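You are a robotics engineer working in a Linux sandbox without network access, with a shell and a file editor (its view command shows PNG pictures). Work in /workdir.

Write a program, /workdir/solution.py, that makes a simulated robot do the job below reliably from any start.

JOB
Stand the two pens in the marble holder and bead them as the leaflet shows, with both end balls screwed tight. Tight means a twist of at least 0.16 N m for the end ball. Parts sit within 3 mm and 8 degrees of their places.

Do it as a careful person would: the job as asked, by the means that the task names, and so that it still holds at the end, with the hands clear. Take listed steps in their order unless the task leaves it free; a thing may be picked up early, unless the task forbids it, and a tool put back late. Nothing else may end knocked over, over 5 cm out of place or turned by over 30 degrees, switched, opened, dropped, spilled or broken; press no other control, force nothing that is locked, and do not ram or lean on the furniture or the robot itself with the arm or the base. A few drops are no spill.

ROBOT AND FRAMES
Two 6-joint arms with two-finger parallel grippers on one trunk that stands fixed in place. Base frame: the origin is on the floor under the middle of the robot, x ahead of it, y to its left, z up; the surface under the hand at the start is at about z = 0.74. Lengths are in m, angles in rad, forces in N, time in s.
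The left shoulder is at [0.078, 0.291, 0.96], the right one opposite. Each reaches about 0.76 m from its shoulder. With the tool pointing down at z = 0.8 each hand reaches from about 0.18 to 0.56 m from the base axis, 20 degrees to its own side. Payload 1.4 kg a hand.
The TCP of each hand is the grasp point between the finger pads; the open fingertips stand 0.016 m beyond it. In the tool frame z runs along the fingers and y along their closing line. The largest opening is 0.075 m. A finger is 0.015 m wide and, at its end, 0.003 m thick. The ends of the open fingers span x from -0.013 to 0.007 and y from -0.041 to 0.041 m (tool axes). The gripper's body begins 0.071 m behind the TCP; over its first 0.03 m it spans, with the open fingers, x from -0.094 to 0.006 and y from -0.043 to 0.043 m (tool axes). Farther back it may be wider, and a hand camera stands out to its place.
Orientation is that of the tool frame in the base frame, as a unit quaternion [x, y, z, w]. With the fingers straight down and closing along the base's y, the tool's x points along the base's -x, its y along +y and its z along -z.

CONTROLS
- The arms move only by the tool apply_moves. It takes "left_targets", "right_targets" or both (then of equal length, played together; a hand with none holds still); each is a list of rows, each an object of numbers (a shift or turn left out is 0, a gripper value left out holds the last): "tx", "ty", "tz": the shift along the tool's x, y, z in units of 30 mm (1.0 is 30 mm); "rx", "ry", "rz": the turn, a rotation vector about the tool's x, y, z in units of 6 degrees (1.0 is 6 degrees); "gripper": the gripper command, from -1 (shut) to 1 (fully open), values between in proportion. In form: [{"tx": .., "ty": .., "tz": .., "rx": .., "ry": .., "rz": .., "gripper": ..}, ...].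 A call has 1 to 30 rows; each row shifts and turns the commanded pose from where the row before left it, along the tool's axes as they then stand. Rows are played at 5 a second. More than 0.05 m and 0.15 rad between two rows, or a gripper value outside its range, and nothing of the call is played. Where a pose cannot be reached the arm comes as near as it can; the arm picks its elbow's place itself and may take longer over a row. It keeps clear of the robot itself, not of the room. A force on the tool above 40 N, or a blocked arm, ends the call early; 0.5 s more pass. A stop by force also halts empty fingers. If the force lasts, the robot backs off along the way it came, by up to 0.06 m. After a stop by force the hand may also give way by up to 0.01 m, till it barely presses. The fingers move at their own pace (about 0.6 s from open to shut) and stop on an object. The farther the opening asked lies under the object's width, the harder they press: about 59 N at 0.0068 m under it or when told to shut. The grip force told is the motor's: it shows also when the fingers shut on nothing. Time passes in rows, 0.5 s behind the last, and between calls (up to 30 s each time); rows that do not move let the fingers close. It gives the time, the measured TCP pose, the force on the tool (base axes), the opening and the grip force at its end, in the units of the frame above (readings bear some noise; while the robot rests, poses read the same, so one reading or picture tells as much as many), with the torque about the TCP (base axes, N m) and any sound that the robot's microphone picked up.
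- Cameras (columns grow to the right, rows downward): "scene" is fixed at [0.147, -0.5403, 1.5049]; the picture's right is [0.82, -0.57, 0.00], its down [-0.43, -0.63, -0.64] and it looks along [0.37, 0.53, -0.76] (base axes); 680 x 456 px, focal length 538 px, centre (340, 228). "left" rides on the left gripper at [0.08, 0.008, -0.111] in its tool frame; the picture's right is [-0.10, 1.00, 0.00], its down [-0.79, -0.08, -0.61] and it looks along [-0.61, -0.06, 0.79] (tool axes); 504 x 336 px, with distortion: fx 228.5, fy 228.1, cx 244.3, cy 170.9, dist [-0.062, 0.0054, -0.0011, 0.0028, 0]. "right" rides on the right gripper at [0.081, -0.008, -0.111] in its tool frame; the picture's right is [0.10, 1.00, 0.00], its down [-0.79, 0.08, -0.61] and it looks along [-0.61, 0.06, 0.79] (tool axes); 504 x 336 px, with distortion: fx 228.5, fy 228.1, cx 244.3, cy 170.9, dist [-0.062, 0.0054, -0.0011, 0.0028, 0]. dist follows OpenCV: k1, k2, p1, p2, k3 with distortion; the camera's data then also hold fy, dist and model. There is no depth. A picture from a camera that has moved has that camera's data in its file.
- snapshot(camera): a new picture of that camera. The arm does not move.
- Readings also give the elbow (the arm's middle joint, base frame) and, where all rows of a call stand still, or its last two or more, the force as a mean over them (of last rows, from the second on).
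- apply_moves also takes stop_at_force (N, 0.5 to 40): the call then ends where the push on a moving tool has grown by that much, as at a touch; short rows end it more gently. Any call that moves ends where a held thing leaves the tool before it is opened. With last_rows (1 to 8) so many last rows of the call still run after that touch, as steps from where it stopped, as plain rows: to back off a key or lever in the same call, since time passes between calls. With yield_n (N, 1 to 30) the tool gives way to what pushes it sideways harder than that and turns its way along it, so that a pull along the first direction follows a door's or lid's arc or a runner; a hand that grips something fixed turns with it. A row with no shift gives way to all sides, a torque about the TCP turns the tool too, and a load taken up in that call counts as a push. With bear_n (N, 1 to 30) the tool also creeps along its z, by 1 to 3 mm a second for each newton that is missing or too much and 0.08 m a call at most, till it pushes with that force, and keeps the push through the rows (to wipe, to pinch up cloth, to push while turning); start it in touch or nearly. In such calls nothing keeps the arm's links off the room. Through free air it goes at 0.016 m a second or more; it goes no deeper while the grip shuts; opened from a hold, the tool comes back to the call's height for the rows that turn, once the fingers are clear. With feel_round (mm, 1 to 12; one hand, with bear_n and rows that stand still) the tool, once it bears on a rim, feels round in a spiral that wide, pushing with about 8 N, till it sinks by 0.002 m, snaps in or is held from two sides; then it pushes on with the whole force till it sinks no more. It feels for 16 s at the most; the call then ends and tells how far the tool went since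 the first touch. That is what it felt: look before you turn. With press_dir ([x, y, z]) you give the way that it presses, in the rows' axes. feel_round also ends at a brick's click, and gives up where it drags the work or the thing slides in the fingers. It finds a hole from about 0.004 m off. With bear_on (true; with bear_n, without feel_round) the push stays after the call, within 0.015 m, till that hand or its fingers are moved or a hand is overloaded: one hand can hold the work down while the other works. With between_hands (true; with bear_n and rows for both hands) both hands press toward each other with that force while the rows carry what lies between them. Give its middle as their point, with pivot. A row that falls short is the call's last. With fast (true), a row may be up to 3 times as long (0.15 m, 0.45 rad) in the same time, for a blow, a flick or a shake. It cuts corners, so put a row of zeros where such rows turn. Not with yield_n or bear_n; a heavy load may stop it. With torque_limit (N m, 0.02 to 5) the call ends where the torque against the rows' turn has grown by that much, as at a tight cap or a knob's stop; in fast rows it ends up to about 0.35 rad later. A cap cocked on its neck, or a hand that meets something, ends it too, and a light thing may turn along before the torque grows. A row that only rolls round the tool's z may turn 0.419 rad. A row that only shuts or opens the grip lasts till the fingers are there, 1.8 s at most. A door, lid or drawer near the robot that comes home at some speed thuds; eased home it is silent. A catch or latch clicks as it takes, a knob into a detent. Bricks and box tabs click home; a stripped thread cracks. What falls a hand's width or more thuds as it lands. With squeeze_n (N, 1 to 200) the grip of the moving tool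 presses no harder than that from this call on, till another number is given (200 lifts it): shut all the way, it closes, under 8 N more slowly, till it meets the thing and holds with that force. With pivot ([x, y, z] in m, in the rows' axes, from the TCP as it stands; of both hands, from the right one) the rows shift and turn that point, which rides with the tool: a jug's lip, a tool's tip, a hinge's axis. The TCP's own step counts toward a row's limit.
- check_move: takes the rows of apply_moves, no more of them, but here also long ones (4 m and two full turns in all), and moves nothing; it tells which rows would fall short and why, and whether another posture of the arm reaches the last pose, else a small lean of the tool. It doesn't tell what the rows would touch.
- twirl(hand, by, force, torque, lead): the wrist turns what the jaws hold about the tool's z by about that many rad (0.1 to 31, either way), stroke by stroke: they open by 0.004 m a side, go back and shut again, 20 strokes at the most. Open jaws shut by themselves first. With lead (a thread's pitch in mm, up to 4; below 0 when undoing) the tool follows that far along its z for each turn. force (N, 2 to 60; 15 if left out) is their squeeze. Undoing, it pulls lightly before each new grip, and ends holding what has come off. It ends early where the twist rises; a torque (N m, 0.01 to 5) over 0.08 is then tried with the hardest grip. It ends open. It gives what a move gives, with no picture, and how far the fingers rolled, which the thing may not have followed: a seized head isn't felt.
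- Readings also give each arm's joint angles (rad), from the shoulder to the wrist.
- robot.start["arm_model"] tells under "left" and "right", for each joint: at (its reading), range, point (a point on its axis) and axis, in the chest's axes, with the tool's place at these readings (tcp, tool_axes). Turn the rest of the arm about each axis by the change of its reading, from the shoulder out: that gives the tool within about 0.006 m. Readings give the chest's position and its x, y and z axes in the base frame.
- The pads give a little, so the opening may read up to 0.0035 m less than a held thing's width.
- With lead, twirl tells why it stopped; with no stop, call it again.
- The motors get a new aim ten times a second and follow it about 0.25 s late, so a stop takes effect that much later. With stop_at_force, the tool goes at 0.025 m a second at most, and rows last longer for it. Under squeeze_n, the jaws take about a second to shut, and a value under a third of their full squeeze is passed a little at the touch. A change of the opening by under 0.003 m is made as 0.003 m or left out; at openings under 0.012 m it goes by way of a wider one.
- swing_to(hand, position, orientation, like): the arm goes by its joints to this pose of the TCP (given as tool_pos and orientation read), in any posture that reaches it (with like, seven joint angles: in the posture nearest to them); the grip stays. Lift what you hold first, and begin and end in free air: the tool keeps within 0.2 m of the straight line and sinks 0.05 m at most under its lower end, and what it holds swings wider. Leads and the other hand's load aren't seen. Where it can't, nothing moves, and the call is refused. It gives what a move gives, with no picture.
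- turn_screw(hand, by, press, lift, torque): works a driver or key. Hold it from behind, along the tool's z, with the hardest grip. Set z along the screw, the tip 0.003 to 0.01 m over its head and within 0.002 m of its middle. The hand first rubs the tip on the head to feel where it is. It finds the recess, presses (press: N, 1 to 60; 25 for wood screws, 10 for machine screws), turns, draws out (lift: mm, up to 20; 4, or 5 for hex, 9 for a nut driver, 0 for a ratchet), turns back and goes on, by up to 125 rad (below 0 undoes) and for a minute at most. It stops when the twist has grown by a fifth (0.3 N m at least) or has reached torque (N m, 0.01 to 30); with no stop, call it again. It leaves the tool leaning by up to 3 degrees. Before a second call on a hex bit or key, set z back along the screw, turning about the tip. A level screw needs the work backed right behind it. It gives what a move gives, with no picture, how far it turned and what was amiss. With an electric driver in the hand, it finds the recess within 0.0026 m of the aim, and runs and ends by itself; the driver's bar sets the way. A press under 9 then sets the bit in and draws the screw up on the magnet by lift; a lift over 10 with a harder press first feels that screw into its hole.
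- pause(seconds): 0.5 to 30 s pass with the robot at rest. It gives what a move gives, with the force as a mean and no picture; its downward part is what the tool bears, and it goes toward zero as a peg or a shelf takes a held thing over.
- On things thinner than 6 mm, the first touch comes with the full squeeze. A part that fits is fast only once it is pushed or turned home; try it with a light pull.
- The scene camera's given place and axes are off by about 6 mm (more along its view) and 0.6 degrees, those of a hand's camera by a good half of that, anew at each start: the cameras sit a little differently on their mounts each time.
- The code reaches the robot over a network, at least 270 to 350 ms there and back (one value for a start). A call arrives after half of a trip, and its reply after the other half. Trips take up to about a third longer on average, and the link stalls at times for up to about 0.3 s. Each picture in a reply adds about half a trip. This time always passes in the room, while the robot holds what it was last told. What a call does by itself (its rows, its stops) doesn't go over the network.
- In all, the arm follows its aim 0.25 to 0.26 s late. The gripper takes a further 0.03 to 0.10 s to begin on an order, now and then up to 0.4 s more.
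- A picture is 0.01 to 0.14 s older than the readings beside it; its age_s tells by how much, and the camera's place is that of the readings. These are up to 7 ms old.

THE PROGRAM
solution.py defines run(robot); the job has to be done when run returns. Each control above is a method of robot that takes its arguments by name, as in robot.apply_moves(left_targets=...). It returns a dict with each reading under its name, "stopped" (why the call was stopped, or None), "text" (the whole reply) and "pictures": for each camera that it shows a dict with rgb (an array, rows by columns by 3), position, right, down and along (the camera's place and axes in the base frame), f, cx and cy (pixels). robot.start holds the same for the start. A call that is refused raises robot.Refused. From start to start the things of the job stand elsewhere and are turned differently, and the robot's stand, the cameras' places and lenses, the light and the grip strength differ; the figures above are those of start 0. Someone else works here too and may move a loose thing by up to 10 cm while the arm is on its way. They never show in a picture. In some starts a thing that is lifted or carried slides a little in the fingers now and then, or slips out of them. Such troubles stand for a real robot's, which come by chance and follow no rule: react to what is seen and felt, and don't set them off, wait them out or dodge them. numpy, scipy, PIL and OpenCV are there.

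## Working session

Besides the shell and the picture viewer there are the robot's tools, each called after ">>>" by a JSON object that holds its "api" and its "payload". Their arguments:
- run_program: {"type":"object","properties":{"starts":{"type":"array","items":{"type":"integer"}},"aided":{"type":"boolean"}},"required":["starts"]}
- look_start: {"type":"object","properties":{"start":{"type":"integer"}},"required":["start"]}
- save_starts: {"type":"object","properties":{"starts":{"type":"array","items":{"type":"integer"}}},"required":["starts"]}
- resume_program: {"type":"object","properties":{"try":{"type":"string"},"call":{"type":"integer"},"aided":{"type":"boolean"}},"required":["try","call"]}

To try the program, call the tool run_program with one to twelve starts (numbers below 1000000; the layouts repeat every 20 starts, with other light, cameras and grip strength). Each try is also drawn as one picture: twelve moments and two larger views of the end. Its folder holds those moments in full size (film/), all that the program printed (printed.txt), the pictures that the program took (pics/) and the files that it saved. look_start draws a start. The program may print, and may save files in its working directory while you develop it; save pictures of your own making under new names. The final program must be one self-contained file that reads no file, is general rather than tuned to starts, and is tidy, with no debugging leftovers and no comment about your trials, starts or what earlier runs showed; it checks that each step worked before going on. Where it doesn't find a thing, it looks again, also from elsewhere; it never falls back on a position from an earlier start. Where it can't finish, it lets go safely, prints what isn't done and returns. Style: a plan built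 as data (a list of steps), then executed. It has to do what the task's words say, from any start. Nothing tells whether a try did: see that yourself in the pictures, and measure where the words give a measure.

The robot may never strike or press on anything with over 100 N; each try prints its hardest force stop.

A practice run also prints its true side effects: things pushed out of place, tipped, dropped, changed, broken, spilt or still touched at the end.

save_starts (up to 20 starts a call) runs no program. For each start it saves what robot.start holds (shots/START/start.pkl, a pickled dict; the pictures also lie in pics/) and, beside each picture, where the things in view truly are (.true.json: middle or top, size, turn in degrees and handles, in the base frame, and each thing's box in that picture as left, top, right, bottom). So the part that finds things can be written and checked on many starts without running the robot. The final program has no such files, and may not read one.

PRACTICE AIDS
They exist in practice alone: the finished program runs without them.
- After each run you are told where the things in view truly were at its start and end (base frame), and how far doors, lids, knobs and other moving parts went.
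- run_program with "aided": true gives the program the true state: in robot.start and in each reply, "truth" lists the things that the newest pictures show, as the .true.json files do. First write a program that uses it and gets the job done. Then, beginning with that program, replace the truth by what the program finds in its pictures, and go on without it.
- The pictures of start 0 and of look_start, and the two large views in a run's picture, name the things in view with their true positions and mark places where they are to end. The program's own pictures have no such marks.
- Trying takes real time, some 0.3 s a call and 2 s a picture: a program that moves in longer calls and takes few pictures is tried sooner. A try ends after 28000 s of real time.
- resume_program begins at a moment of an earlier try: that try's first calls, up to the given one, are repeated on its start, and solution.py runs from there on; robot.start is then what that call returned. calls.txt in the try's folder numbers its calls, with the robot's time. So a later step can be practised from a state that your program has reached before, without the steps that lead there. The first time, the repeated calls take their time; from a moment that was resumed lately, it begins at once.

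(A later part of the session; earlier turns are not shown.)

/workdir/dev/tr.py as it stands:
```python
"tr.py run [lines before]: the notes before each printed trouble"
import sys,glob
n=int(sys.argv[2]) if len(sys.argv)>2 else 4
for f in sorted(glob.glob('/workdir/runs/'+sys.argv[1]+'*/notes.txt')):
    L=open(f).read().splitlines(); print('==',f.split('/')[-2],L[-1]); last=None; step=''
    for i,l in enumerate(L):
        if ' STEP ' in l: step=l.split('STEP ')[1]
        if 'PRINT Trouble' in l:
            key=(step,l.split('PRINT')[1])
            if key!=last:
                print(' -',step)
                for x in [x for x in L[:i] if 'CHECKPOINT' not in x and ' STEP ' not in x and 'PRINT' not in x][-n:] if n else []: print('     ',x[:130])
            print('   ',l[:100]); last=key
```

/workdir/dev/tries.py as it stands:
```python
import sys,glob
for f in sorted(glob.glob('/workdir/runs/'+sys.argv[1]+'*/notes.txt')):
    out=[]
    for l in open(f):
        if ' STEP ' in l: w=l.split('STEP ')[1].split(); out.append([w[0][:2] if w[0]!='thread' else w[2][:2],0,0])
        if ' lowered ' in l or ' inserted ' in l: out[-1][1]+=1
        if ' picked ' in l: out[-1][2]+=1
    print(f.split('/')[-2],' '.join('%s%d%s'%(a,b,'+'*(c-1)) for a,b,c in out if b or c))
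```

>>> {"api": "run_program", "payload": {"starts": [122,123,124,127,128,130,132,136,137,139], "aided": true}}

```text
start 122: the program ran to its end; ended at 1663 s after 820 calls; force stops 0; side effects: none; picture: runs/046_start122/film.png
truly, at the start (base frame, m): marble pen holder middle [0.446, -0.008, 0.768], turned -56.0 degrees; beadable pen middle [0.213, 0.014, 0.758], turned 173.0 degrees; round bead middle [0.395, -0.191, 0.758], turned 79.0 degrees; disc bead middle [0.299, 0.244, 0.759], turned -89.0 degrees; melon bead middle [0.328, -0.277, 0.748], turned 38.0 degrees; disc bead middle [0.198, -0.154, 0.759], turned -87.0 degrees; round bead middle [0.481, 0.111, 0.748], turned 39.0 degrees; beadable pen middle [0.267, 0.007, 0.758], turned -6.0 degrees; round bead middle [0.203, 0.238, 0.748], turned -104.0 degrees; hexagon bead middle [0.419, -0.273, 0.748], turned 58.0 degrees; barrel bead middle [0.336, 0.119, 0.748], turned -174.0 degrees; hexagon bead middle [0.257, -0.173, 0.758], turned -90.0 degrees; end ball middle [0.416, 0.181, 0.759], turned 121.0 degrees; end ball middle [0.332, -0.084, 0.749], turned 70.0 degrees; spare bead middle [0.24, 0.187, 0.763], turned -89.0 degrees; bead board middle [0.33, 0.217, 0.751], turned -89.0 degrees
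truly, at the end (base frame, m): marble pen holder middle [0.461, -0.01, 0.768], turned -67.0 degrees; beadable pen middle [0.448, 0.025, 0.827], turned 5.0 degrees; round bead middle [0.448, 0.026, 0.892], turned 101.0 degrees; disc bead middle [0.447, 0.026, 0.88], turned -78.0 degrees; melon bead middle [0.447, 0.026, 0.868], turned 131.0 degrees; disc bead middle [0.447, 0.026, 0.856], turned -49.0 degrees; round bead middle [0.447, 0.025, 0.844], turned 64.0 degrees; beadable pen middle [0.477, -0.043, 0.827], turned -20.0 degrees; round bead middle [0.477, -0.042, 0.844], turned -27.0 degrees; hexagon bead middle [0.477, -0.042, 0.86], turned 139.0 degrees; barrel bead middle [0.478, -0.042, 0.876], turned -118.0 degrees; hexagon bead middle [0.461, -0.047, 0.806], turned -143.0 degrees; end ball middle [0.332, -0.084, 0.749], turned 70.0 degrees; letter tile middle [0.232, -0.49, 0.769], turned -90.0 degrees; letter tile middle [0.37, -0.49, 0.769], turned -90.0 degrees; tile holder middle [0.325, -0.49, 0.751], turned -90.0 degrees
Trouble: the teal round is no longer where it was.
Trouble: the orange hexagon is not on the purple pen.
Trouble: the orange hexagon cannot be made out.
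Trouble: the orange hexagon cannot be made out.
Trouble: the orange hexagon is out of reach.
Trouble: the orange hexagon is out of reach.
Trouble: the orange hexagon is out of reach.
Not done: thread a orange hexagon on the purple pen; set an end ball on the gold pen; scre

start 123: the program ran to its end; ended at 2250 s after 1181 calls; force stops 0; side effects: none; picture: runs/046_start123/film.png
truly, at the start (base frame, m): marble pen holder middle [0.544, -0.061, 0.768], turned -172.0 degrees; beadable pen middle [0.34, -0.069, 0.758], turned 179.0 degrees; round bead middle [0.283, -0.168, 0.748], turned -23.0 degrees; disc bead middle [0.425, 0.118, 0.759], turned -90.0 degrees; melon bead middle [0.383, -0.312, 0.758], turned -152.0 degrees; disc bead middle [0.404, -0.278, 0.759], turned -93.0 degrees; round bead middle [0.519, 0.157, 0.748], turned -106.0 degrees; beadable pen middle [0.394, -0.071, 0.758], turned -1.0 degrees; round bead middle [0.306, 0.154, 0.748], turned 36.0 degrees; hexagon bead middle [0.498, -0.203, 0.748], turned -78.0 degrees; hexagon bead middle [0.401, -0.203, 0.748], turned -103.0 degrees; end ball middle [0.305, 0.076, 0.749], turned 93.0 degrees; end ball middle [0.304, -0.11, 0.749], turned 137.0 degrees; pen rest middle [0.368, -0.041, 0.747], turned -92.0 degrees; spare bead middle [0.365, 0.062, 0.763], turned -90.0 degrees; bead board middle [0.455, 0.09, 0.751], turned -90.0 degrees
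truly, at the end (base frame, m): marble pen holder middle [0.551, -0.073, 0.768], turned -164.0 degrees; beadable pen middle [0.586, -0.064, 0.827], turned -38.0 degrees; round bead middle [0.586, -0.066, 0.892], turned -38.0 degrees; disc bead middle [0.586, -0.065, 0.856], turned -9.0 degrees; melon bead middle [0.586, -0.065, 0.868], turned -9.0 degrees; disc bead middle [0.586, -0.065, 0.88], turned 36.0 degrees; round bead middle [0.586, -0.065, 0.844], turned -128.0 degrees; beadable pen middle [0.516, -0.083, 0.827], turned 80.0 degrees; round bead middle [0.516, -0.083, 0.844], turned 28.0 degrees; hexagon bead middle [0.516, -0.083, 0.86], turned 62.0 degrees; barrel bead middle [0.516, -0.082, 0.876], turned 156.0 degrees; hexagon bead middle [0.516, -0.082, 0.892], turned 37.0 degrees; end ball middle [0.516, -0.082, 0.909], turned -5.0 degrees; end ball middle [0.586, -0.065, 0.909], turned 91.0 degrees; letter tile middle [0.332, -0.59, 0.769], turned -90.0 degrees; letter tile middle [0.378, -0.59, 0.769], turned -90.0 degrees
Trouble: the gold pen's end ball sticks before it is home.
Trouble: the left arm cannot reach along the line.
Trouble: the right arm cannot reach along the line.
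Trouble: the right arm cannot reach along the line.
Both pens stand beaded in the holder, with their end balls tight.

start 124: the program ran to its end; ended at 2111 s after 1041 calls; force stops 0; side effects: none; picture: runs/046_start124/film.png
truly, at the start (base frame, m): marble pen holder middle [0.512, -0.012, 0.768], turned 0.0 degrees; beadable pen middle [0.293, 0.068, 0.758], turned 177.0 degrees; round bead middle [0.353, -0.198, 0.748], turned -20.0 degrees; disc bead middle [0.432, 0.288, 0.759], turned -102.0 degrees; melon bead middle [0.379, -0.05, 0.748], turned 95.0 degrees; disc bead middle [0.315, -0.092, 0.759], turned -90.0 degrees; round bead middle [0.519, 0.131, 0.748], turned -138.0 degrees; beadable pen middle [0.346, 0.064, 0.758], turned -3.0 degrees; round bead middle [0.428, 0.091, 0.748], turned 48.0 degrees; hexagon bead middle [0.416, -0.239, 0.748], turned -102.0 degrees; barrel bead middle [0.235, 0.304, 0.748], turned 162.0 degrees; hexagon bead middle [0.539, 0.07, 0.748], turned 65.0 degrees; end ball middle [0.383, 0.275, 0.759], turned 157.0 degrees; end ball middle [0.533, -0.132, 0.749], turned -117.0 degrees; spare bead middle [0.362, 0.246, 0.763], turned -102.0 degrees; pen rest middle [0.321, 0.095, 0.747], turned -94.0 degrees
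truly, at the end (base frame, m): marble pen holder middle [0.514, -0.012, 0.768], turned 1.0 degrees; beadable pen middle [0.551, -0.01, 0.827], turned -52.0 degrees; round bead middle [0.552, -0.008, 0.892], turned 37.0 degrees; disc bead middle [0.552, -0.009, 0.88], turned -72.0 degrees; melon bead middle [0.552, -0.009, 0.868], turned 144.0 degrees; disc bead middle [0.552, -0.009, 0.856], turned 8.0 degrees; round bead middle [0.551, -0.009, 0.844], turned -96.0 degrees; beadable pen middle [0.478, -0.012, 0.827], turned 17.0 degrees; round bead middle [0.477, -0.011, 0.844], turned 115.0 degrees; hexagon bead middle [0.477, -0.011, 0.86], turned 45.0 degrees; barrel bead middle [0.477, -0.01, 0.876], turned -175.0 degrees; hexagon bead middle [0.476, -0.01, 0.892], turned 99.0 degrees; end ball middle [0.476, -0.01, 0.909], turned 70.0 degrees; end ball middle [0.552, -0.008, 0.909], turned -77.0 degrees; letter tile middle [0.282, -0.44, 0.769], turned -90.0 degrees; letter tile middle [0.328, -0.44, 0.769], turned -90.0 degrees
Trouble: the fingers met something on the way down.
Trouble: the right arm cannot reach along the line.
Trouble: the right arm cannot reach along the line.
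Both pens stand beaded in the holder, with their end balls tight.

start 127: the program ran to its end; ended at 2267 s after 1134 calls; force stops 0; side effects: none; picture: runs/046_start127/film.png
truly, at the start (base frame, m): marble pen holder middle [0.54, -0.057, 0.768], turned 178.0 degrees; beadable pen middle [0.343, 0.009, 0.758], turned -179.0 degrees; round bead middle [0.438, -0.238, 0.748], turned 175.0 degrees; disc bead middle [0.425, 0.219, 0.759], turned -87.0 degrees; melon bead middle [0.443, -0.014, 0.748], turned 42.0 degrees; disc bead middle [0.375, -0.131, 0.759], turned -93.0 degrees; round bead middle [0.512, 0.277, 0.748], turned 92.0 degrees; beadable pen middle [0.397, 0.009, 0.758], turned 1.0 degrees; round bead middle [0.412, 0.278, 0.748], turned 172.0 degrees; hexagon bead middle [0.306, -0.035, 0.748], turned 136.0 degrees; barrel bead middle [0.559, 0.064, 0.748], turned -127.0 degrees; hexagon bead middle [0.399, -0.284, 0.748], turned 70.0 degrees; end ball middle [0.556, 0.107, 0.749], turned -130.0 degrees; end ball middle [0.565, 0.006, 0.749], turned -115.0 degrees; spare bead middle [0.368, 0.159, 0.763], turned -87.0 degrees; pen rest middle [0.37, 0.038, 0.747], turned -90.0 degrees
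truly, at the end (base frame, m): marble pen holder middle [0.543, -0.057, 0.768], turned -180.0 degrees; beadable pen middle [0.508, -0.056, 0.827], turned -68.0 degrees; round bead middle [0.508, -0.055, 0.844], turned -58.0 degrees; disc bead middle [0.509, -0.055, 0.88], turned -98.0 degrees; melon bead middle [0.509, -0.055, 0.868], turned 121.0 degrees; disc bead middle [0.508, -0.055, 0.856], turned 20.0 degrees; round bead middle [0.509, -0.054, 0.892], turned 102.0 degrees; beadable pen middle [0.579, -0.056, 0.827], turned -72.0 degrees; round bead middle [0.579, -0.055, 0.844], turned 140.0 degrees; hexagon bead middle [0.579, -0.055, 0.86], turned 110.0 degrees; barrel bead middle [0.579, -0.055, 0.876], turned -122.0 degrees; hexagon bead middle [0.58, -0.054, 0.892], turned 124.0 degrees; end ball middle [0.579, -0.054, 0.909], turned 67.0 degrees; end ball middle [0.509, -0.054, 0.909], turned -62.0 degrees; letter tile middle [0.332, -0.49, 0.769], turned -90.0 degrees; letter tile middle [0.378, -0.49, 0.769], turned -90.0 degrees
Trouble: the right arm falls short.
Trouble: the right arm cannot reach along the line.
Trouble: the right arm cannot reach along the line.
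Both pens stand beaded in the holder, with their end balls tight.

start 128: the program ran to its end; ended at 2241 s after 1245 calls; force stops 0; side effects: none; picture: runs/046_start128/film.png
truly, at the start (base frame, m): marble pen holder middle [0.577, 0.052, 0.768], turned 150.0 degrees; beadable pen middle [0.386, 0.084, 0.758], turned 158.0 degrees; round bead middle [0.525, -0.059, 0.748], turned 78.0 degrees; disc bead middle [0.484, 0.277, 0.759], turned -89.0 degrees; melon bead middle [0.323, -0.082, 0.748], turned 176.0 degrees; disc bead middle [0.43, -0.096, 0.759], turned -88.0 degrees; round bead middle [0.551, 0.173, 0.748], turned 178.0 degrees; beadable pen middle [0.435, 0.063, 0.758], turned -22.0 degrees; round bead middle [0.334, 0.272, 0.748], turned -165.0 degrees; hexagon bead middle [0.397, -0.217, 0.748], turned 101.0 degrees; barrel bead middle [0.42, 0.311, 0.748], turned -144.0 degrees; hexagon bead middle [0.579, -0.215, 0.748], turned -117.0 degrees; end ball middle [0.535, 0.334, 0.749], turned -70.0 degrees; end ball middle [0.595, -0.057, 0.749], turned 41.0 degrees; letter tile middle [0.382, -0.44, 0.769], turned -90.0 degrees; spare bead middle [0.425, 0.221, 0.763], turned -89.0 degrees
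truly, at the end (base frame, m): marble pen holder middle [0.571, 0.047, 0.768], turned 142.0 degrees; beadable pen middle [0.543, 0.07, 0.827], turned -57.0 degrees; round bead middle [0.543, 0.07, 0.892], turned 55.0 degrees; disc bead middle [0.543, 0.07, 0.88], turned -44.0 degrees; melon bead middle [0.543, 0.07, 0.868], turned 149.0 degrees; disc bead middle [0.543, 0.07, 0.856], turned -30.0 degrees; round bead middle [0.543, 0.07, 0.844], turned -131.0 degrees; beadable pen middle [0.6, 0.025, 0.827], turned -107.0 degrees; round bead middle [0.601, 0.025, 0.844], turned -167.0 degrees; hexagon bead middle [0.601, 0.024, 0.86], turned 119.0 degrees; barrel bead middle [0.602, 0.024, 0.876], turned -119.0 degrees; hexagon bead middle [0.602, 0.024, 0.892], turned -82.0 degrees; end ball middle [0.602, 0.025, 0.909], turned -134.0 degrees; end ball middle [0.543, 0.07, 0.909], turned -24.0 degrees; letter tile middle [0.382, -0.44, 0.769], turned -90.0 degrees; letter tile middle [0.428, -0.44, 0.769], turned -90.0 degrees
Trouble: the green melon is no longer where it was.
Trouble: the brown barrel is no longer where it was.
Trouble: the left arm cannot reach along the line.
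Trouble: the left arm cannot reach along the line.
Trouble: the left arm cannot reach along the line.
Both pens stand beaded in the holder, with their end balls tight.

start 130: the program ran to its end; ended at 402 s after 176 calls; force stops 0; side effects: none; picture: runs/046_start130/film.png
truly, at the start (base frame, m): marble pen holder middle [0.432, -0.02, 0.768], turned 4.0 degrees; beadable pen middle [0.204, -0.029, 0.758], turned 178.0 degrees; round bead middle [0.422, -0.303, 0.748], turned 30.0 degrees; disc bead middle [0.325, 0.168, 0.759], turned -90.0 degrees; melon bead middle [0.226, -0.216, 0.748], turned -161.0 degrees; disc bead middle [0.265, -0.192, 0.759], turned -90.0 degrees; round bead middle [0.176, 0.082, 0.748], turned -117.0 degrees; beadable pen middle [0.258, -0.032, 0.758], turned -2.0 degrees; round bead middle [0.433, 0.235, 0.748], turned 136.0 degrees; hexagon bead middle [0.214, -0.153, 0.748], turned -88.0 degrees; barrel bead middle [0.463, 0.071, 0.748], turned -39.0 degrees; hexagon bead middle [0.406, -0.255, 0.758], turned 53.0 degrees; end ball middle [0.306, 0.201, 0.749], turned 134.0 degrees; end ball middle [0.389, -0.145, 0.749], turned -56.0 degrees; spare bead middle [0.265, 0.112, 0.763], turned -90.0 degrees; bead board middle [0.355, 0.14, 0.751], turned -90.0 degrees
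truly, at the end (base frame, m): marble pen holder middle [0.432, -0.02, 0.768], turned 4.0 degrees; beadable pen middle [0.204, -0.029, 0.758], turned 178.0 degrees; round bead middle [0.422, -0.303, 0.748], turned 30.0 degrees; disc bead middle [0.325, 0.168, 0.759], turned -90.0 degrees; melon bead middle [0.226, -0.216, 0.748], turned -161.0 degrees; disc bead middle [0.265, -0.192, 0.759], turned -90.0 degrees; round bead middle [0.176, 0.082, 0.748], turned -117.0 degrees; beadable pen middle [0.258, -0.032, 0.758], turned -2.0 degrees; hexagon bead middle [0.214, -0.153, 0.748], turned -88.0 degrees; barrel bead middle [0.463, 0.071, 0.748], turned -39.0 degrees; hexagon bead middle [0.406, -0.255, 0.758], turned 53.0 degrees; end ball middle [0.306, 0.201, 0.749], turned 134.0 degrees; end ball middle [0.389, -0.145, 0.749], turned -56.0 degrees; letter tile middle [0.278, -0.54, 0.769], turned -90.0 degrees; letter tile middle [0.232, -0.54, 0.769], turned -90.0 degrees; letter tile middle [0.324, -0.54, 0.769], turned -90.0 degrees
Trouble: the left arm falls short.
Trouble: the left arm falls short.
Trouble: the left arm falls short.
Trouble: the left arm falls short.
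Trouble: the left arm falls short.
Trouble: the left arm falls short.
Not done: stand the gold pen in the holder; stand the purple pen in the holder; thread a p

start 132: the program ran to its end; ended at 970 s after 515 calls; force stops 0; side effects: none; picture: runs/046_start132/film.png
truly, at the start (base frame, m): marble pen holder middle [0.436, -0.062, 0.768], turned -48.0 degrees; beadable pen middle [0.238, -0.055, 0.758], turned 179.0 degrees; round bead middle [0.343, -0.015, 0.748], turned -155.0 degrees; disc bead middle [0.305, 0.163, 0.759], turned -93.0 degrees; melon bead middle [0.351, -0.308, 0.748], turned 51.0 degrees; disc bead middle [0.255, -0.191, 0.759], turned -87.0 degrees; round bead middle [0.348, 0.216, 0.748], turned 162.0 degrees; beadable pen middle [0.291, -0.057, 0.758], turned -1.0 degrees; round bead middle [0.351, 0.081, 0.758], turned 9.0 degrees; hexagon bead middle [0.302, -0.305, 0.748], turned 10.0 degrees; barrel bead middle [0.492, 0.082, 0.748], turned -137.0 degrees; hexagon bead middle [0.176, -0.198, 0.748], turned -154.0 degrees; end ball middle [0.303, 0.216, 0.749], turned 34.0 degrees; end ball middle [0.356, -0.209, 0.759], turned 92.0 degrees; spare bead middle [0.241, 0.11, 0.763], turned -93.0 degrees; bead board middle [0.333, 0.133, 0.751], turned -93.0 degrees
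truly, at the end (base frame, m): marble pen holder middle [0.436, -0.062, 0.768], turned -48.0 degrees; beadable pen middle [0.412, -0.037, 0.827], turned -89.0 degrees; round bead middle [0.412, -0.038, 0.844], turned -108.0 degrees; disc bead middle [0.412, -0.038, 0.88], turned -103.0 degrees; melon bead middle [0.413, -0.038, 0.868], turned 178.0 degrees; disc bead middle [0.412, -0.038, 0.856], turned 4.0 degrees; beadable pen middle [0.46, -0.089, 0.827], turned -6.0 degrees; round bead middle [0.46, -0.089, 0.844], turned -3.0 degrees; hexagon bead middle [0.46, -0.089, 0.86], turned 112.0 degrees; barrel bead middle [0.46, -0.089, 0.876], turned -176.0 degrees; hexagon bead middle [0.176, -0.198, 0.748], turned -154.0 degrees; end ball middle [0.303, 0.216, 0.749], turned 34.0 degrees; end ball middle [0.357, -0.209, 0.759], turned 91.0 degrees; letter tile middle [0.278, -0.54, 0.769], turned -90.0 degrees; letter tile middle [0.232, -0.54, 0.769], turned -90.0 degrees; letter tile middle [0.324, -0.54, 0.769], turned -90.0 degrees
Trouble: the fingers met something on the way down.
Trouble: the orange hexagon is no longer where it was.
Trouble: the orange hexagon is no longer where it was.
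Trouble: the right arm falls short.
Trouble: the right arm falls short.
Trouble: the right arm falls short.
Trouble: the right arm falls short.
Not done: thread a orange hexagon on the purple pen; set an end ball on the gold pen; scre

start 136: the program ran to its end; ended at 1771 s after 946 calls; force stops 0; side effects: none; picture: runs/046_start136/film.png
truly, at the start (base frame, m): marble pen holder middle [0.572, 0.026, 0.768], turned -92.0 degrees; beadable pen middle [0.393, 0.059, 0.758], turned -179.0 degrees; round bead middle [0.346, -0.01, 0.748], turned -81.0 degrees; disc bead middle [0.489, 0.273, 0.759], turned -91.0 degrees; melon bead middle [0.624, 0.127, 0.748], turned -147.0 degrees; disc bead middle [0.445, -0.091, 0.759], turned -94.0 degrees; round bead middle [0.527, 0.282, 0.758], turned 160.0 degrees; beadable pen middle [0.447, 0.059, 0.758], turned 1.0 degrees; round bead middle [0.332, 0.18, 0.748], turned -27.0 degrees; hexagon bead middle [0.378, -0.052, 0.748], turned -80.0 degrees; barrel bead middle [0.478, 0.159, 0.748], turned 45.0 degrees; hexagon bead middle [0.445, -0.233, 0.748], turned -169.0 degrees; end ball middle [0.436, 0.329, 0.749], turned 74.0 degrees; end ball middle [0.636, 0.032, 0.749], turned -165.0 degrees; letter tile middle [0.382, -0.44, 0.769], turned -90.0 degrees; letter tile middle [0.428, -0.44, 0.769], turned -90.0 degrees
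truly, at the end (base frame, m): marble pen holder middle [0.537, 0.031, 0.768], turned -67.0 degrees; beadable pen middle [0.522, 0.063, 0.827], turned -21.0 degrees; round bead middle [0.521, 0.063, 0.844], turned 27.0 degrees; disc bead middle [0.521, 0.062, 0.88], turned -36.0 degrees; melon bead middle [0.521, 0.063, 0.868], turned -128.0 degrees; disc bead middle [0.521, 0.063, 0.856], turned -13.0 degrees; round bead middle [0.521, 0.062, 0.892], turned -145.0 degrees; beadable pen middle [0.551, -0.003, 0.827], turned -11.0 degrees; round bead middle [0.55, -0.004, 0.844], turned 47.0 degrees; hexagon bead middle [0.549, -0.004, 0.86], turned 44.0 degrees; barrel bead middle [0.549, -0.005, 0.876], turned 118.0 degrees; hexagon bead middle [0.549, -0.005, 0.892], turned -38.0 degrees; end ball middle [0.521, 0.062, 0.909], turned 102.0 degrees; end ball middle [0.636, 0.032, 0.749], turned -165.0 degrees; letter tile middle [0.382, -0.44, 0.769], turned -90.0 degrees; letter tile middle [0.428, -0.44, 0.769], turned -90.0 degrees
Trouble: the green melon is no longer where it was.
Trouble: the green melon is no longer where it was.
Trouble: the green melon is no longer where it was.
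Trouble: the end ball is out of reach.
Trouble: the end ball is out of reach.
Trouble: the end ball is out of reach.
Trouble: the end ball is out of reach.
Trouble: the end ball is out of reach.
Trouble: the end ball is out of reach.
Not done: set an end ball on the purple pen; screw the purple pen's end ball tight; see th

start 137: the program ran to its end; ended at 2206 s after 1302 calls; force stops 0; side effects: none; picture: runs/046_start137/film.png
truly, at the start (base frame, m): marble pen holder middle [0.491, -0.057, 0.768], turned -77.0 degrees; beadable pen middle [0.3, -0.045, 0.758], turned 178.0 degrees; round bead middle [0.353, -0.364, 0.748], turned 109.0 degrees; disc bead middle [0.488, 0.113, 0.759], turned -92.0 degrees; melon bead middle [0.399, -0.346, 0.748], turned 126.0 degrees; disc bead middle [0.365, -0.224, 0.759], turned -95.0 degrees; round bead middle [0.449, 0.097, 0.758], turned -127.0 degrees; beadable pen middle [0.353, -0.048, 0.758], turned -2.0 degrees; round bead middle [0.293, 0.178, 0.748], turned -13.0 degrees; hexagon bead middle [0.295, -0.206, 0.748], turned -84.0 degrees; barrel bead middle [0.554, 0.166, 0.748], turned 146.0 degrees; hexagon bead middle [0.46, -0.402, 0.748], turned -133.0 degrees; end ball middle [0.606, 0.074, 0.759], turned -165.0 degrees; end ball middle [0.578, -0.039, 0.749], turned 116.0 degrees; spare bead middle [0.426, 0.058, 0.763], turned -92.0 degrees; pen rest middle [0.328, -0.018, 0.747], turned -93.0 degrees
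truly, at the end (base frame, m): marble pen holder middle [0.491, -0.056, 0.768], turned -77.0 degrees; beadable pen middle [0.483, -0.021, 0.827], turned -86.0 degrees; round bead middle [0.483, -0.022, 0.892], turned -74.0 degrees; disc bead middle [0.483, -0.022, 0.856], turned -103.0 degrees; melon bead middle [0.483, -0.022, 0.868], turned -57.0 degrees; disc bead middle [0.483, -0.022, 0.88], turned -8.0 degrees; round bead middle [0.483, -0.022, 0.844], turned -62.0 degrees; beadable pen middle [0.5, -0.091, 0.827], turned -57.0 degrees; round bead middle [0.5, -0.091, 0.844], turned -13.0 degrees; hexagon bead middle [0.499, -0.091, 0.86], turned -89.0 degrees; barrel bead middle [0.499, -0.091, 0.876], turned 148.0 degrees; hexagon bead middle [0.499, -0.091, 0.892], turned 33.0 degrees; end ball middle [0.499, -0.091, 0.909], turned 166.0 degrees; end ball middle [0.483, -0.022, 0.909], turned 52.0 degrees; letter tile middle [0.332, -0.59, 0.769], turned -90.0 degrees; letter tile middle [0.378, -0.59, 0.769], turned -90.0 degrees
Trouble: the fingers met something on the way down.
Trouble: the yellow hexagon is no longer where it was.
Trouble: the right arm falls short.
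Both pens stand beaded in the holder, with their end balls tight.

start 139: the program ran to its end; ended at 2494 s after 1316 calls; force stops 0; side effects: none; picture: runs/046_start139/film.png
truly, at the start (base frame, m): marble pen holder middle [0.609, -0.064, 0.768], turned -137.0 degrees; beadable pen middle [0.393, -0.091, 0.758], turned -179.0 degrees; round bead middle [0.37, -0.372, 0.748], turned 59.0 degrees; disc bead middle [0.446, 0.135, 0.759], turned -84.0 degrees; melon bead middle [0.637, -0.304, 0.758], turned 91.0 degrees; disc bead middle [0.454, -0.254, 0.759], turned -92.0 degrees; round bead middle [0.328, 0.117, 0.748], turned -6.0 degrees; beadable pen middle [0.447, -0.091, 0.758], turned 1.0 degrees; round bead middle [0.686, 0.125, 0.749], turned -81.0 degrees; hexagon bead middle [0.413, -0.294, 0.748], turned 116.0 degrees; barrel bead middle [0.493, -0.027, 0.748], turned -139.0 degrees; hexagon bead middle [0.588, -0.162, 0.748], turned 72.0 degrees; end ball middle [0.353, -0.055, 0.749], turned -78.0 degrees; end ball middle [0.574, -0.282, 0.759], turned -115.0 degrees; spare bead middle [0.393, 0.073, 0.763], turned -84.0 degrees; letter tile middle [0.382, -0.59, 0.769], turned -90.0 degrees
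truly, at the end (base frame, m): marble pen holder middle [0.61, -0.047, 0.768], turned -146.0 degrees; beadable pen middle [0.641, -0.027, 0.827], turned 16.0 degrees; round bead middle [0.642, -0.027, 0.892], turned 178.0 degrees; disc bead middle [0.642, -0.027, 0.88], turned -43.0 degrees; melon bead middle [0.642, -0.027, 0.868], turned 104.0 degrees; disc bead middle [0.642, -0.027, 0.856], turned 16.0 degrees; round bead middle [0.642, -0.028, 0.844], turned 4.0 degrees; beadable pen middle [0.579, -0.067, 0.827], turned 13.0 degrees; round bead middle [0.579, -0.067, 0.844], turned -102.0 degrees; hexagon bead middle [0.579, -0.067, 0.86], turned 153.0 degrees; barrel bead middle [0.579, -0.067, 0.876], turned -74.0 degrees; hexagon bead middle [0.578, -0.067, 0.892], turned 129.0 degrees; end ball middle [0.578, -0.066, 0.909], turned -51.0 degrees; end ball middle [0.642, -0.027, 0.909], turned -49.0 degrees; letter tile middle [0.382, -0.59, 0.769], turned -90.0 degrees; letter tile middle [0.428, -0.59, 0.769], turned -90.0 degrees
Trouble: the right arm cannot reach along the line.
Trouble: the right arm cannot reach along the line.
Trouble: the right arm cannot reach along the line.
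Both pens stand beaded in the holder, with their end balls tight.
```

```bash
cd /workdir/dev; python3 tries.py 046; python3 tr.py 046 2 | cut -c1-125
```

```text
046_start122 cl0 st1 st1 pi2 wh1 gr3 wh1 pi2 te1 ye1 br1 or4
046_start123 st1 st1 pi1 wh2 gr1 wh2 pi1 te1 ye3 br1 or4 en2 en3
046_start124 st1 st1 pi1 wh1 gr1 wh1 pi1 te1 ye2 br1 or2 en1 en1
046_start127 st1 st1 pi1 wh1 gr2 wh1 pi2 te1 ye2 br1 or1 en2 en1
046_start128 st1 st1 pi2 wh2 gr1 wh2 pi5 te1 ye1 br3 or3 en1 en1
046_start130 
046_start132 st1 st1 pi1 wh2 gr1 wh1 pi1 te2 ye2 br1
046_start136 st1 st1 pi2 wh3 gr4 wh1 pi4 te1 ye2 br1 or5 en1
046_start137 st1 st1 pi3 wh2 gr1 wh1 pi5 te1 ye8 br4 or2 en1 en2
046_start139 st1 st1 pi1 wh2 gr3 wh5 pi2 te2+ ye1 br2 or2 en3 en1
== 046_start122 820 1663 END cpu 83
 - thread purple teal round 0
      343 603 confirm left [1 1 0.667 1 0.067 1] False
      350 623 examined teal round [0.342 -0.017 0.748] [0 0 1] 0.114 2
    357 638 PRINT Trouble: the teal round is no longer where it was.
 - thread purple orange hexagon 3
      559 981 confirm right [nan nan 0.9 1 0.1] False
      562 990 confirm left [nan nan nan 1 0.3] True
    562 990 PRINT Trouble: the orange hexagon is not on the purple pen.
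 - thread purple orange hexagon 3
      607 1109 beads [('orange hexagon', [10.8, 21.6, 30.6])]
      620 1146 beads [('orange hexagon', [15.6, 22.8, 25.8])]
    625 1160 PRINT Trouble: the orange hexagon cannot be made out.
    700 1355 PRINT Trouble: the orange hexagon cannot be made out.
 - thread purple orange hexagon 3
      783 1566 beads [('orange hexagon', [10.7, 11.6, 12.9])]
      793 1593 examined orange hexagon [0.278 0.05 0.749] [0.845 0.376 0.381] -0.0414 4
    793 1593 PRINT Trouble: the orange hexagon is out of reach.
    805 1622 PRINT Trouble: the orange hexagon is out of reach.
    818 1655 PRINT Trouble: the orange hexagon is out of reach.
== 046_start123 1181 2250 END cpu 62
 - tighten gold
      658 1153 stopped stopped in row 23 (right hand): the torque grew by the amount asked; the commanded pose is now the mea
      658 1153 stroke 2.65 3 13.5 58 [3.5 3.2 2.3] -0.05 10.1
    660 1158 PRINT Trouble: the gold pen's end ball sticks before it is home.
 - tighten gold
      712 1249 stroke 2.89 0 13.6 57.8 [-5.7 3.6 2.4] 0.06 10.1
      722 1269 stroke 3.13 0 13.4 58 [-4.4 2.7 2.5] 0.03 10.1
    726 1279 PRINT Trouble: the left arm cannot reach along the line.
 - tighten gold
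      814 1496 stopped stopped in row 27 (right hand): the torque grew by the amount asked; the commanded pose is now the mea
      814 1496 stroke 5.32 1 13.4 57 [6.8 5.2 3.4] -0.09 10.1
    817 1504 PRINT Trouble: the right arm cannot reach along the line.
 - tighten purple
      1100 2117 stopped stopped in row 8 (right hand): the torque grew by the amount asked; the commanded pose is now the mea
      1100 2117 stroke 6.18 1 13.5 58 [-5.4 -1.3 0.7] -0.12 10.1
    1102 2120 PRINT Trouble: the right arm cannot reach along the line.
== 046_start124 1041 2110 END cpu 52
 - thread gold green melon 2
      181 352 confirm right [1 1 1] False
      188 372 examined green melon [0.386 -0.047 0.747] [0 0 1] 0.185 2
    197 392 PRINT Trouble: the fingers met something on the way down.
 - tighten gold
      604 1123 stroke 2.09 0 13.3 50.3 [-9.3 -7.5 -1.3] 0.14 10.4
      614 1144 stroke 2.35 0 13.3 49.9 [-8.1 -9 -3.8] 0.09 10.4
    616 1150 PRINT Trouble: the right arm cannot reach along the line.
 - tighten purple
      910 1824 stroke 3.98 0 13.3 49.9 [-5.3 -6.6 -2.1] 0.06 10.4
      920 1847 stroke 4.31 0 13.3 50.5 [5.9 8.6 3.1] 0.05 10.4
    922 1853 PRINT Trouble: the right arm cannot reach along the line.
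== 046_start127 1134 2267 END cpu 56
 - tighten gold
      643 1138 stroke 1.44 0 13.7 54.5 [-3.1 -4 -1.8] 0.08 10
      649 1151 stopped None
    649 1151 PRINT Trouble: the right arm falls short.
 - tighten purple
      922 1812 stroke 3.03 0 13.3 54.5 [-7.6 -6.2 -3.8] 0.02 10
      927 1828 stroke 3.34 0 13.3 54.1 [7.2 5.1 1.4] 0.1 10
    930 1836 PRINT Trouble: the right arm cannot reach along the line.
    1056 2126 PRINT Trouble: the right arm cannot reach along the line.
== 046_start128 1245 2241 END cpu 62
 - thread gold green melon 2
      194 345 confirm right [1 1 1] False
      201 365 examined green melon [0.325 -0.087 0.748] [0 0 1] 0.108 2
    208 380 PRINT Trouble: the green melon is no longer where it was.
 - thread purple brown barrel 2
      467 767 confirm right [1 0.933 1] False
      473 780 examined brown barrel [0.425 0.307 0.748] [0 0 1] 0.158 2
    479 793 PRINT Trouble: the brown barrel is no longer where it was.
 - tighten gold
      779 1373 stroke 5.8 0 13.5 57.7 [10.8 -3.1 -0.2] 0.03 10
      785 1392 stroke 6.09 0 13.8 57.8 [8.4 -2.6 -1.4] 0.03 10
    787 1397 PRINT Trouble: the left arm cannot reach along the line.
 - tighten purple
      979 1727 stroke 1.66 0 13.2 58 [-6.6 3.7 1.2] 0.06 10
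      989 1744 stroke 1.87 0 13.5 58 [-5.8 4.9 3.1] 0.08 10
    993 1753 PRINT Trouble: the left arm cannot reach along the line.
    1160 2116 PRINT Trouble: the left arm cannot reach along the line.
== 046_start130 176 402 END cpu 36
 - stand gold 1
      63 136 gold 0.758 0.47 [0.395 0.555] [0.405 0.655] 0.976 [0.204 -0.029 0.758]
      64 140 stopped None
    64 140 PRINT Trouble: the left arm falls short.
    86 191 PRINT Trouble: the left arm falls short.
    108 242 PRINT Trouble: the left arm falls short.
    130 293 PRINT Trouble: the left arm falls short.
    152 344 PRINT Trouble: the left arm falls short.
    174 396 PRINT Trouble: the left arm falls short.
== 046_start132 515 970 END cpu 54
 - thread purple brown barrel 2
      396 708 confirm left [1 0.867 1] False
      403 726 examined brown barrel [0.489 0.075 0.748] [0 0 1] 0.152 2
    412 740 PRINT Trouble: the fingers met something on the way down.
 - thread purple orange hexagon 3
      451 810 confirm left [1 0.867 1 1] False
      458 829 examined orange hexagon [0.17 -0.201 0.748] [0 0 1] 0.126 2
    463 841 PRINT Trouble: the orange hexagon is no longer where it was.
    476 869 PRINT Trouble: the orange hexagon is no longer where it was.
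 - thread purple orange hexagon 3
      484 884 examined orange hexagon [0.17 -0.201 0.748] [0 0 1] 0.114 2
      486 895 stopped None
    486 895 PRINT Trouble: the right arm falls short.
    495 919 PRINT Trouble: the right arm falls short.
    504 942 PRINT Trouble: the right arm falls short.
    513 966 PRINT Trouble: the right arm falls short.
== 046_start136 946 1771 END cpu 66
 - thread gold green melon 2
      198 350 confirm right [1 1 1] False
      204 369 examined green melon [0.629 0.131 0.748] [0 0 1] 0.179 2
    208 374 PRINT Trouble: the green melon is no longer where it was.
    222 401 PRINT Trouble: the green melon is no longer where it was.
    237 432 PRINT Trouble: the green melon is no longer where it was.
 - thread purple end ball 4
      879 1583 beads [('end ball', [3.5, 27.0, 64.7])]
      887 1604 examined end ball [0.644 0.036 0.75] [0 0 1] 0.0331 3
    887 1604 PRINT Trouble: the end ball is out of reach.
    900 1639 PRINT Trouble: the end ball is out of reach.
    923 1707 PRINT Trouble: the end ball is out of reach.
    930 1726 PRINT Trouble: the end ball is out of reach.
    937 1745 PRINT Trouble: the end ball is out of reach.
    944 1764 PRINT Trouble: the end ball is out of reach.
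== 046_start137 1302 2206 END cpu 59
 - stand gold 1
      55 118 pen fit 0.435
      57 121 pen fit 0.442
    60 126 PRINT Trouble: the fingers met something on the way down.
 - thread purple yellow hexagon 1
      430 716 confirm left [1 0.933] False
      436 729 examined yellow hexagon [0.286 -0.216 0.747] [0 0 1] 0.179 2
    440 735 PRINT Trouble: the yellow hexagon is no longer where it was.
 - tighten gold
      839 1358 stroke 3.19 0 13.4 53.1 [-5.2 -5.2 -1.8] 0.04 9.9
      849 1378 stopped None
    849 1378 PRINT Trouble: the right arm falls short.
== 046_start139 1316 2494 END cpu 65
 - tighten gold
      830 1462 stopped stopped in row 21 (right hand): the torque grew by the amount asked; the commanded pose is now the mea
      830 1462 stroke 3.48 1 13.1 50.1 [1.2 3.4 3.9] -0.06 10.3
    832 1467 PRINT Trouble: the right arm cannot reach along the line.
    962 1762 PRINT Trouble: the right arm cannot reach along the line.
 - tighten purple
      1164 2166 stroke 3.04 0 13.5 49.7 [-7.7 -4.6 -0.7] 0 10.3
      1170 2183 stroke 3.27 0 13.7 49.6 [-9.1 -5.3 -0.1] 0.08 10.3
    1172 2188 PRINT Trouble: the right arm cannot reach along the line.
```

```bash
cd /workdir; ls; ls dev dev/src 2>/dev/null | head -150; wc -l dev/src/*.py
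```

```text
dev
pics
runs
shots
solution.py
src
start0
tmp
dev:
__pycache__
aik.py
build.py
cal0.py
cal_0.pkl
cal_14.pkl
cal_15.pkl
cal_7.pkl
cases.py
choose.py
ck.py
collect.py
data.py
devlog.py
ed.py
fake.py
final.py
fing.py
go.sh
gt.py
hyst.py
last.py
lib.py
mont.py
pics.py
probe.py
probe2.py
prog.py
prog045.py
replay.py
selfc.py
selfc2.py
shim.py
showlog.py
survey0.py
sv.py
sweep.py
t1.py
t10.py
t11.py
t12.py
t13.py
t14.py
t15.py
t16.py
t17.py
t18.py
t19.py
t2.py
t20.py
t21.py
t22.py
t23.py
t24.py
t25.py
t26.py
t27.py
t28.py
t29.py
t3.py
t30.py
t31.py
t32.py
t33.py
t34.py
t35.py
t36.py
t37.py
t38.py
t39.py
t4.py
t40.py
t41.py
t42.py
t43.py
t44.py
t45.py
t46.py
t47.py
t48.py
t49.py
t5.py
t50.py
t51.py
t52.py
t53.py
t54.py
t6.py
t7.py
t8.py
tips.py
tr.py
tries.py
tt.py
xb.py
xb2.pywc: 'dev/src/*.py': No such file or directory
```

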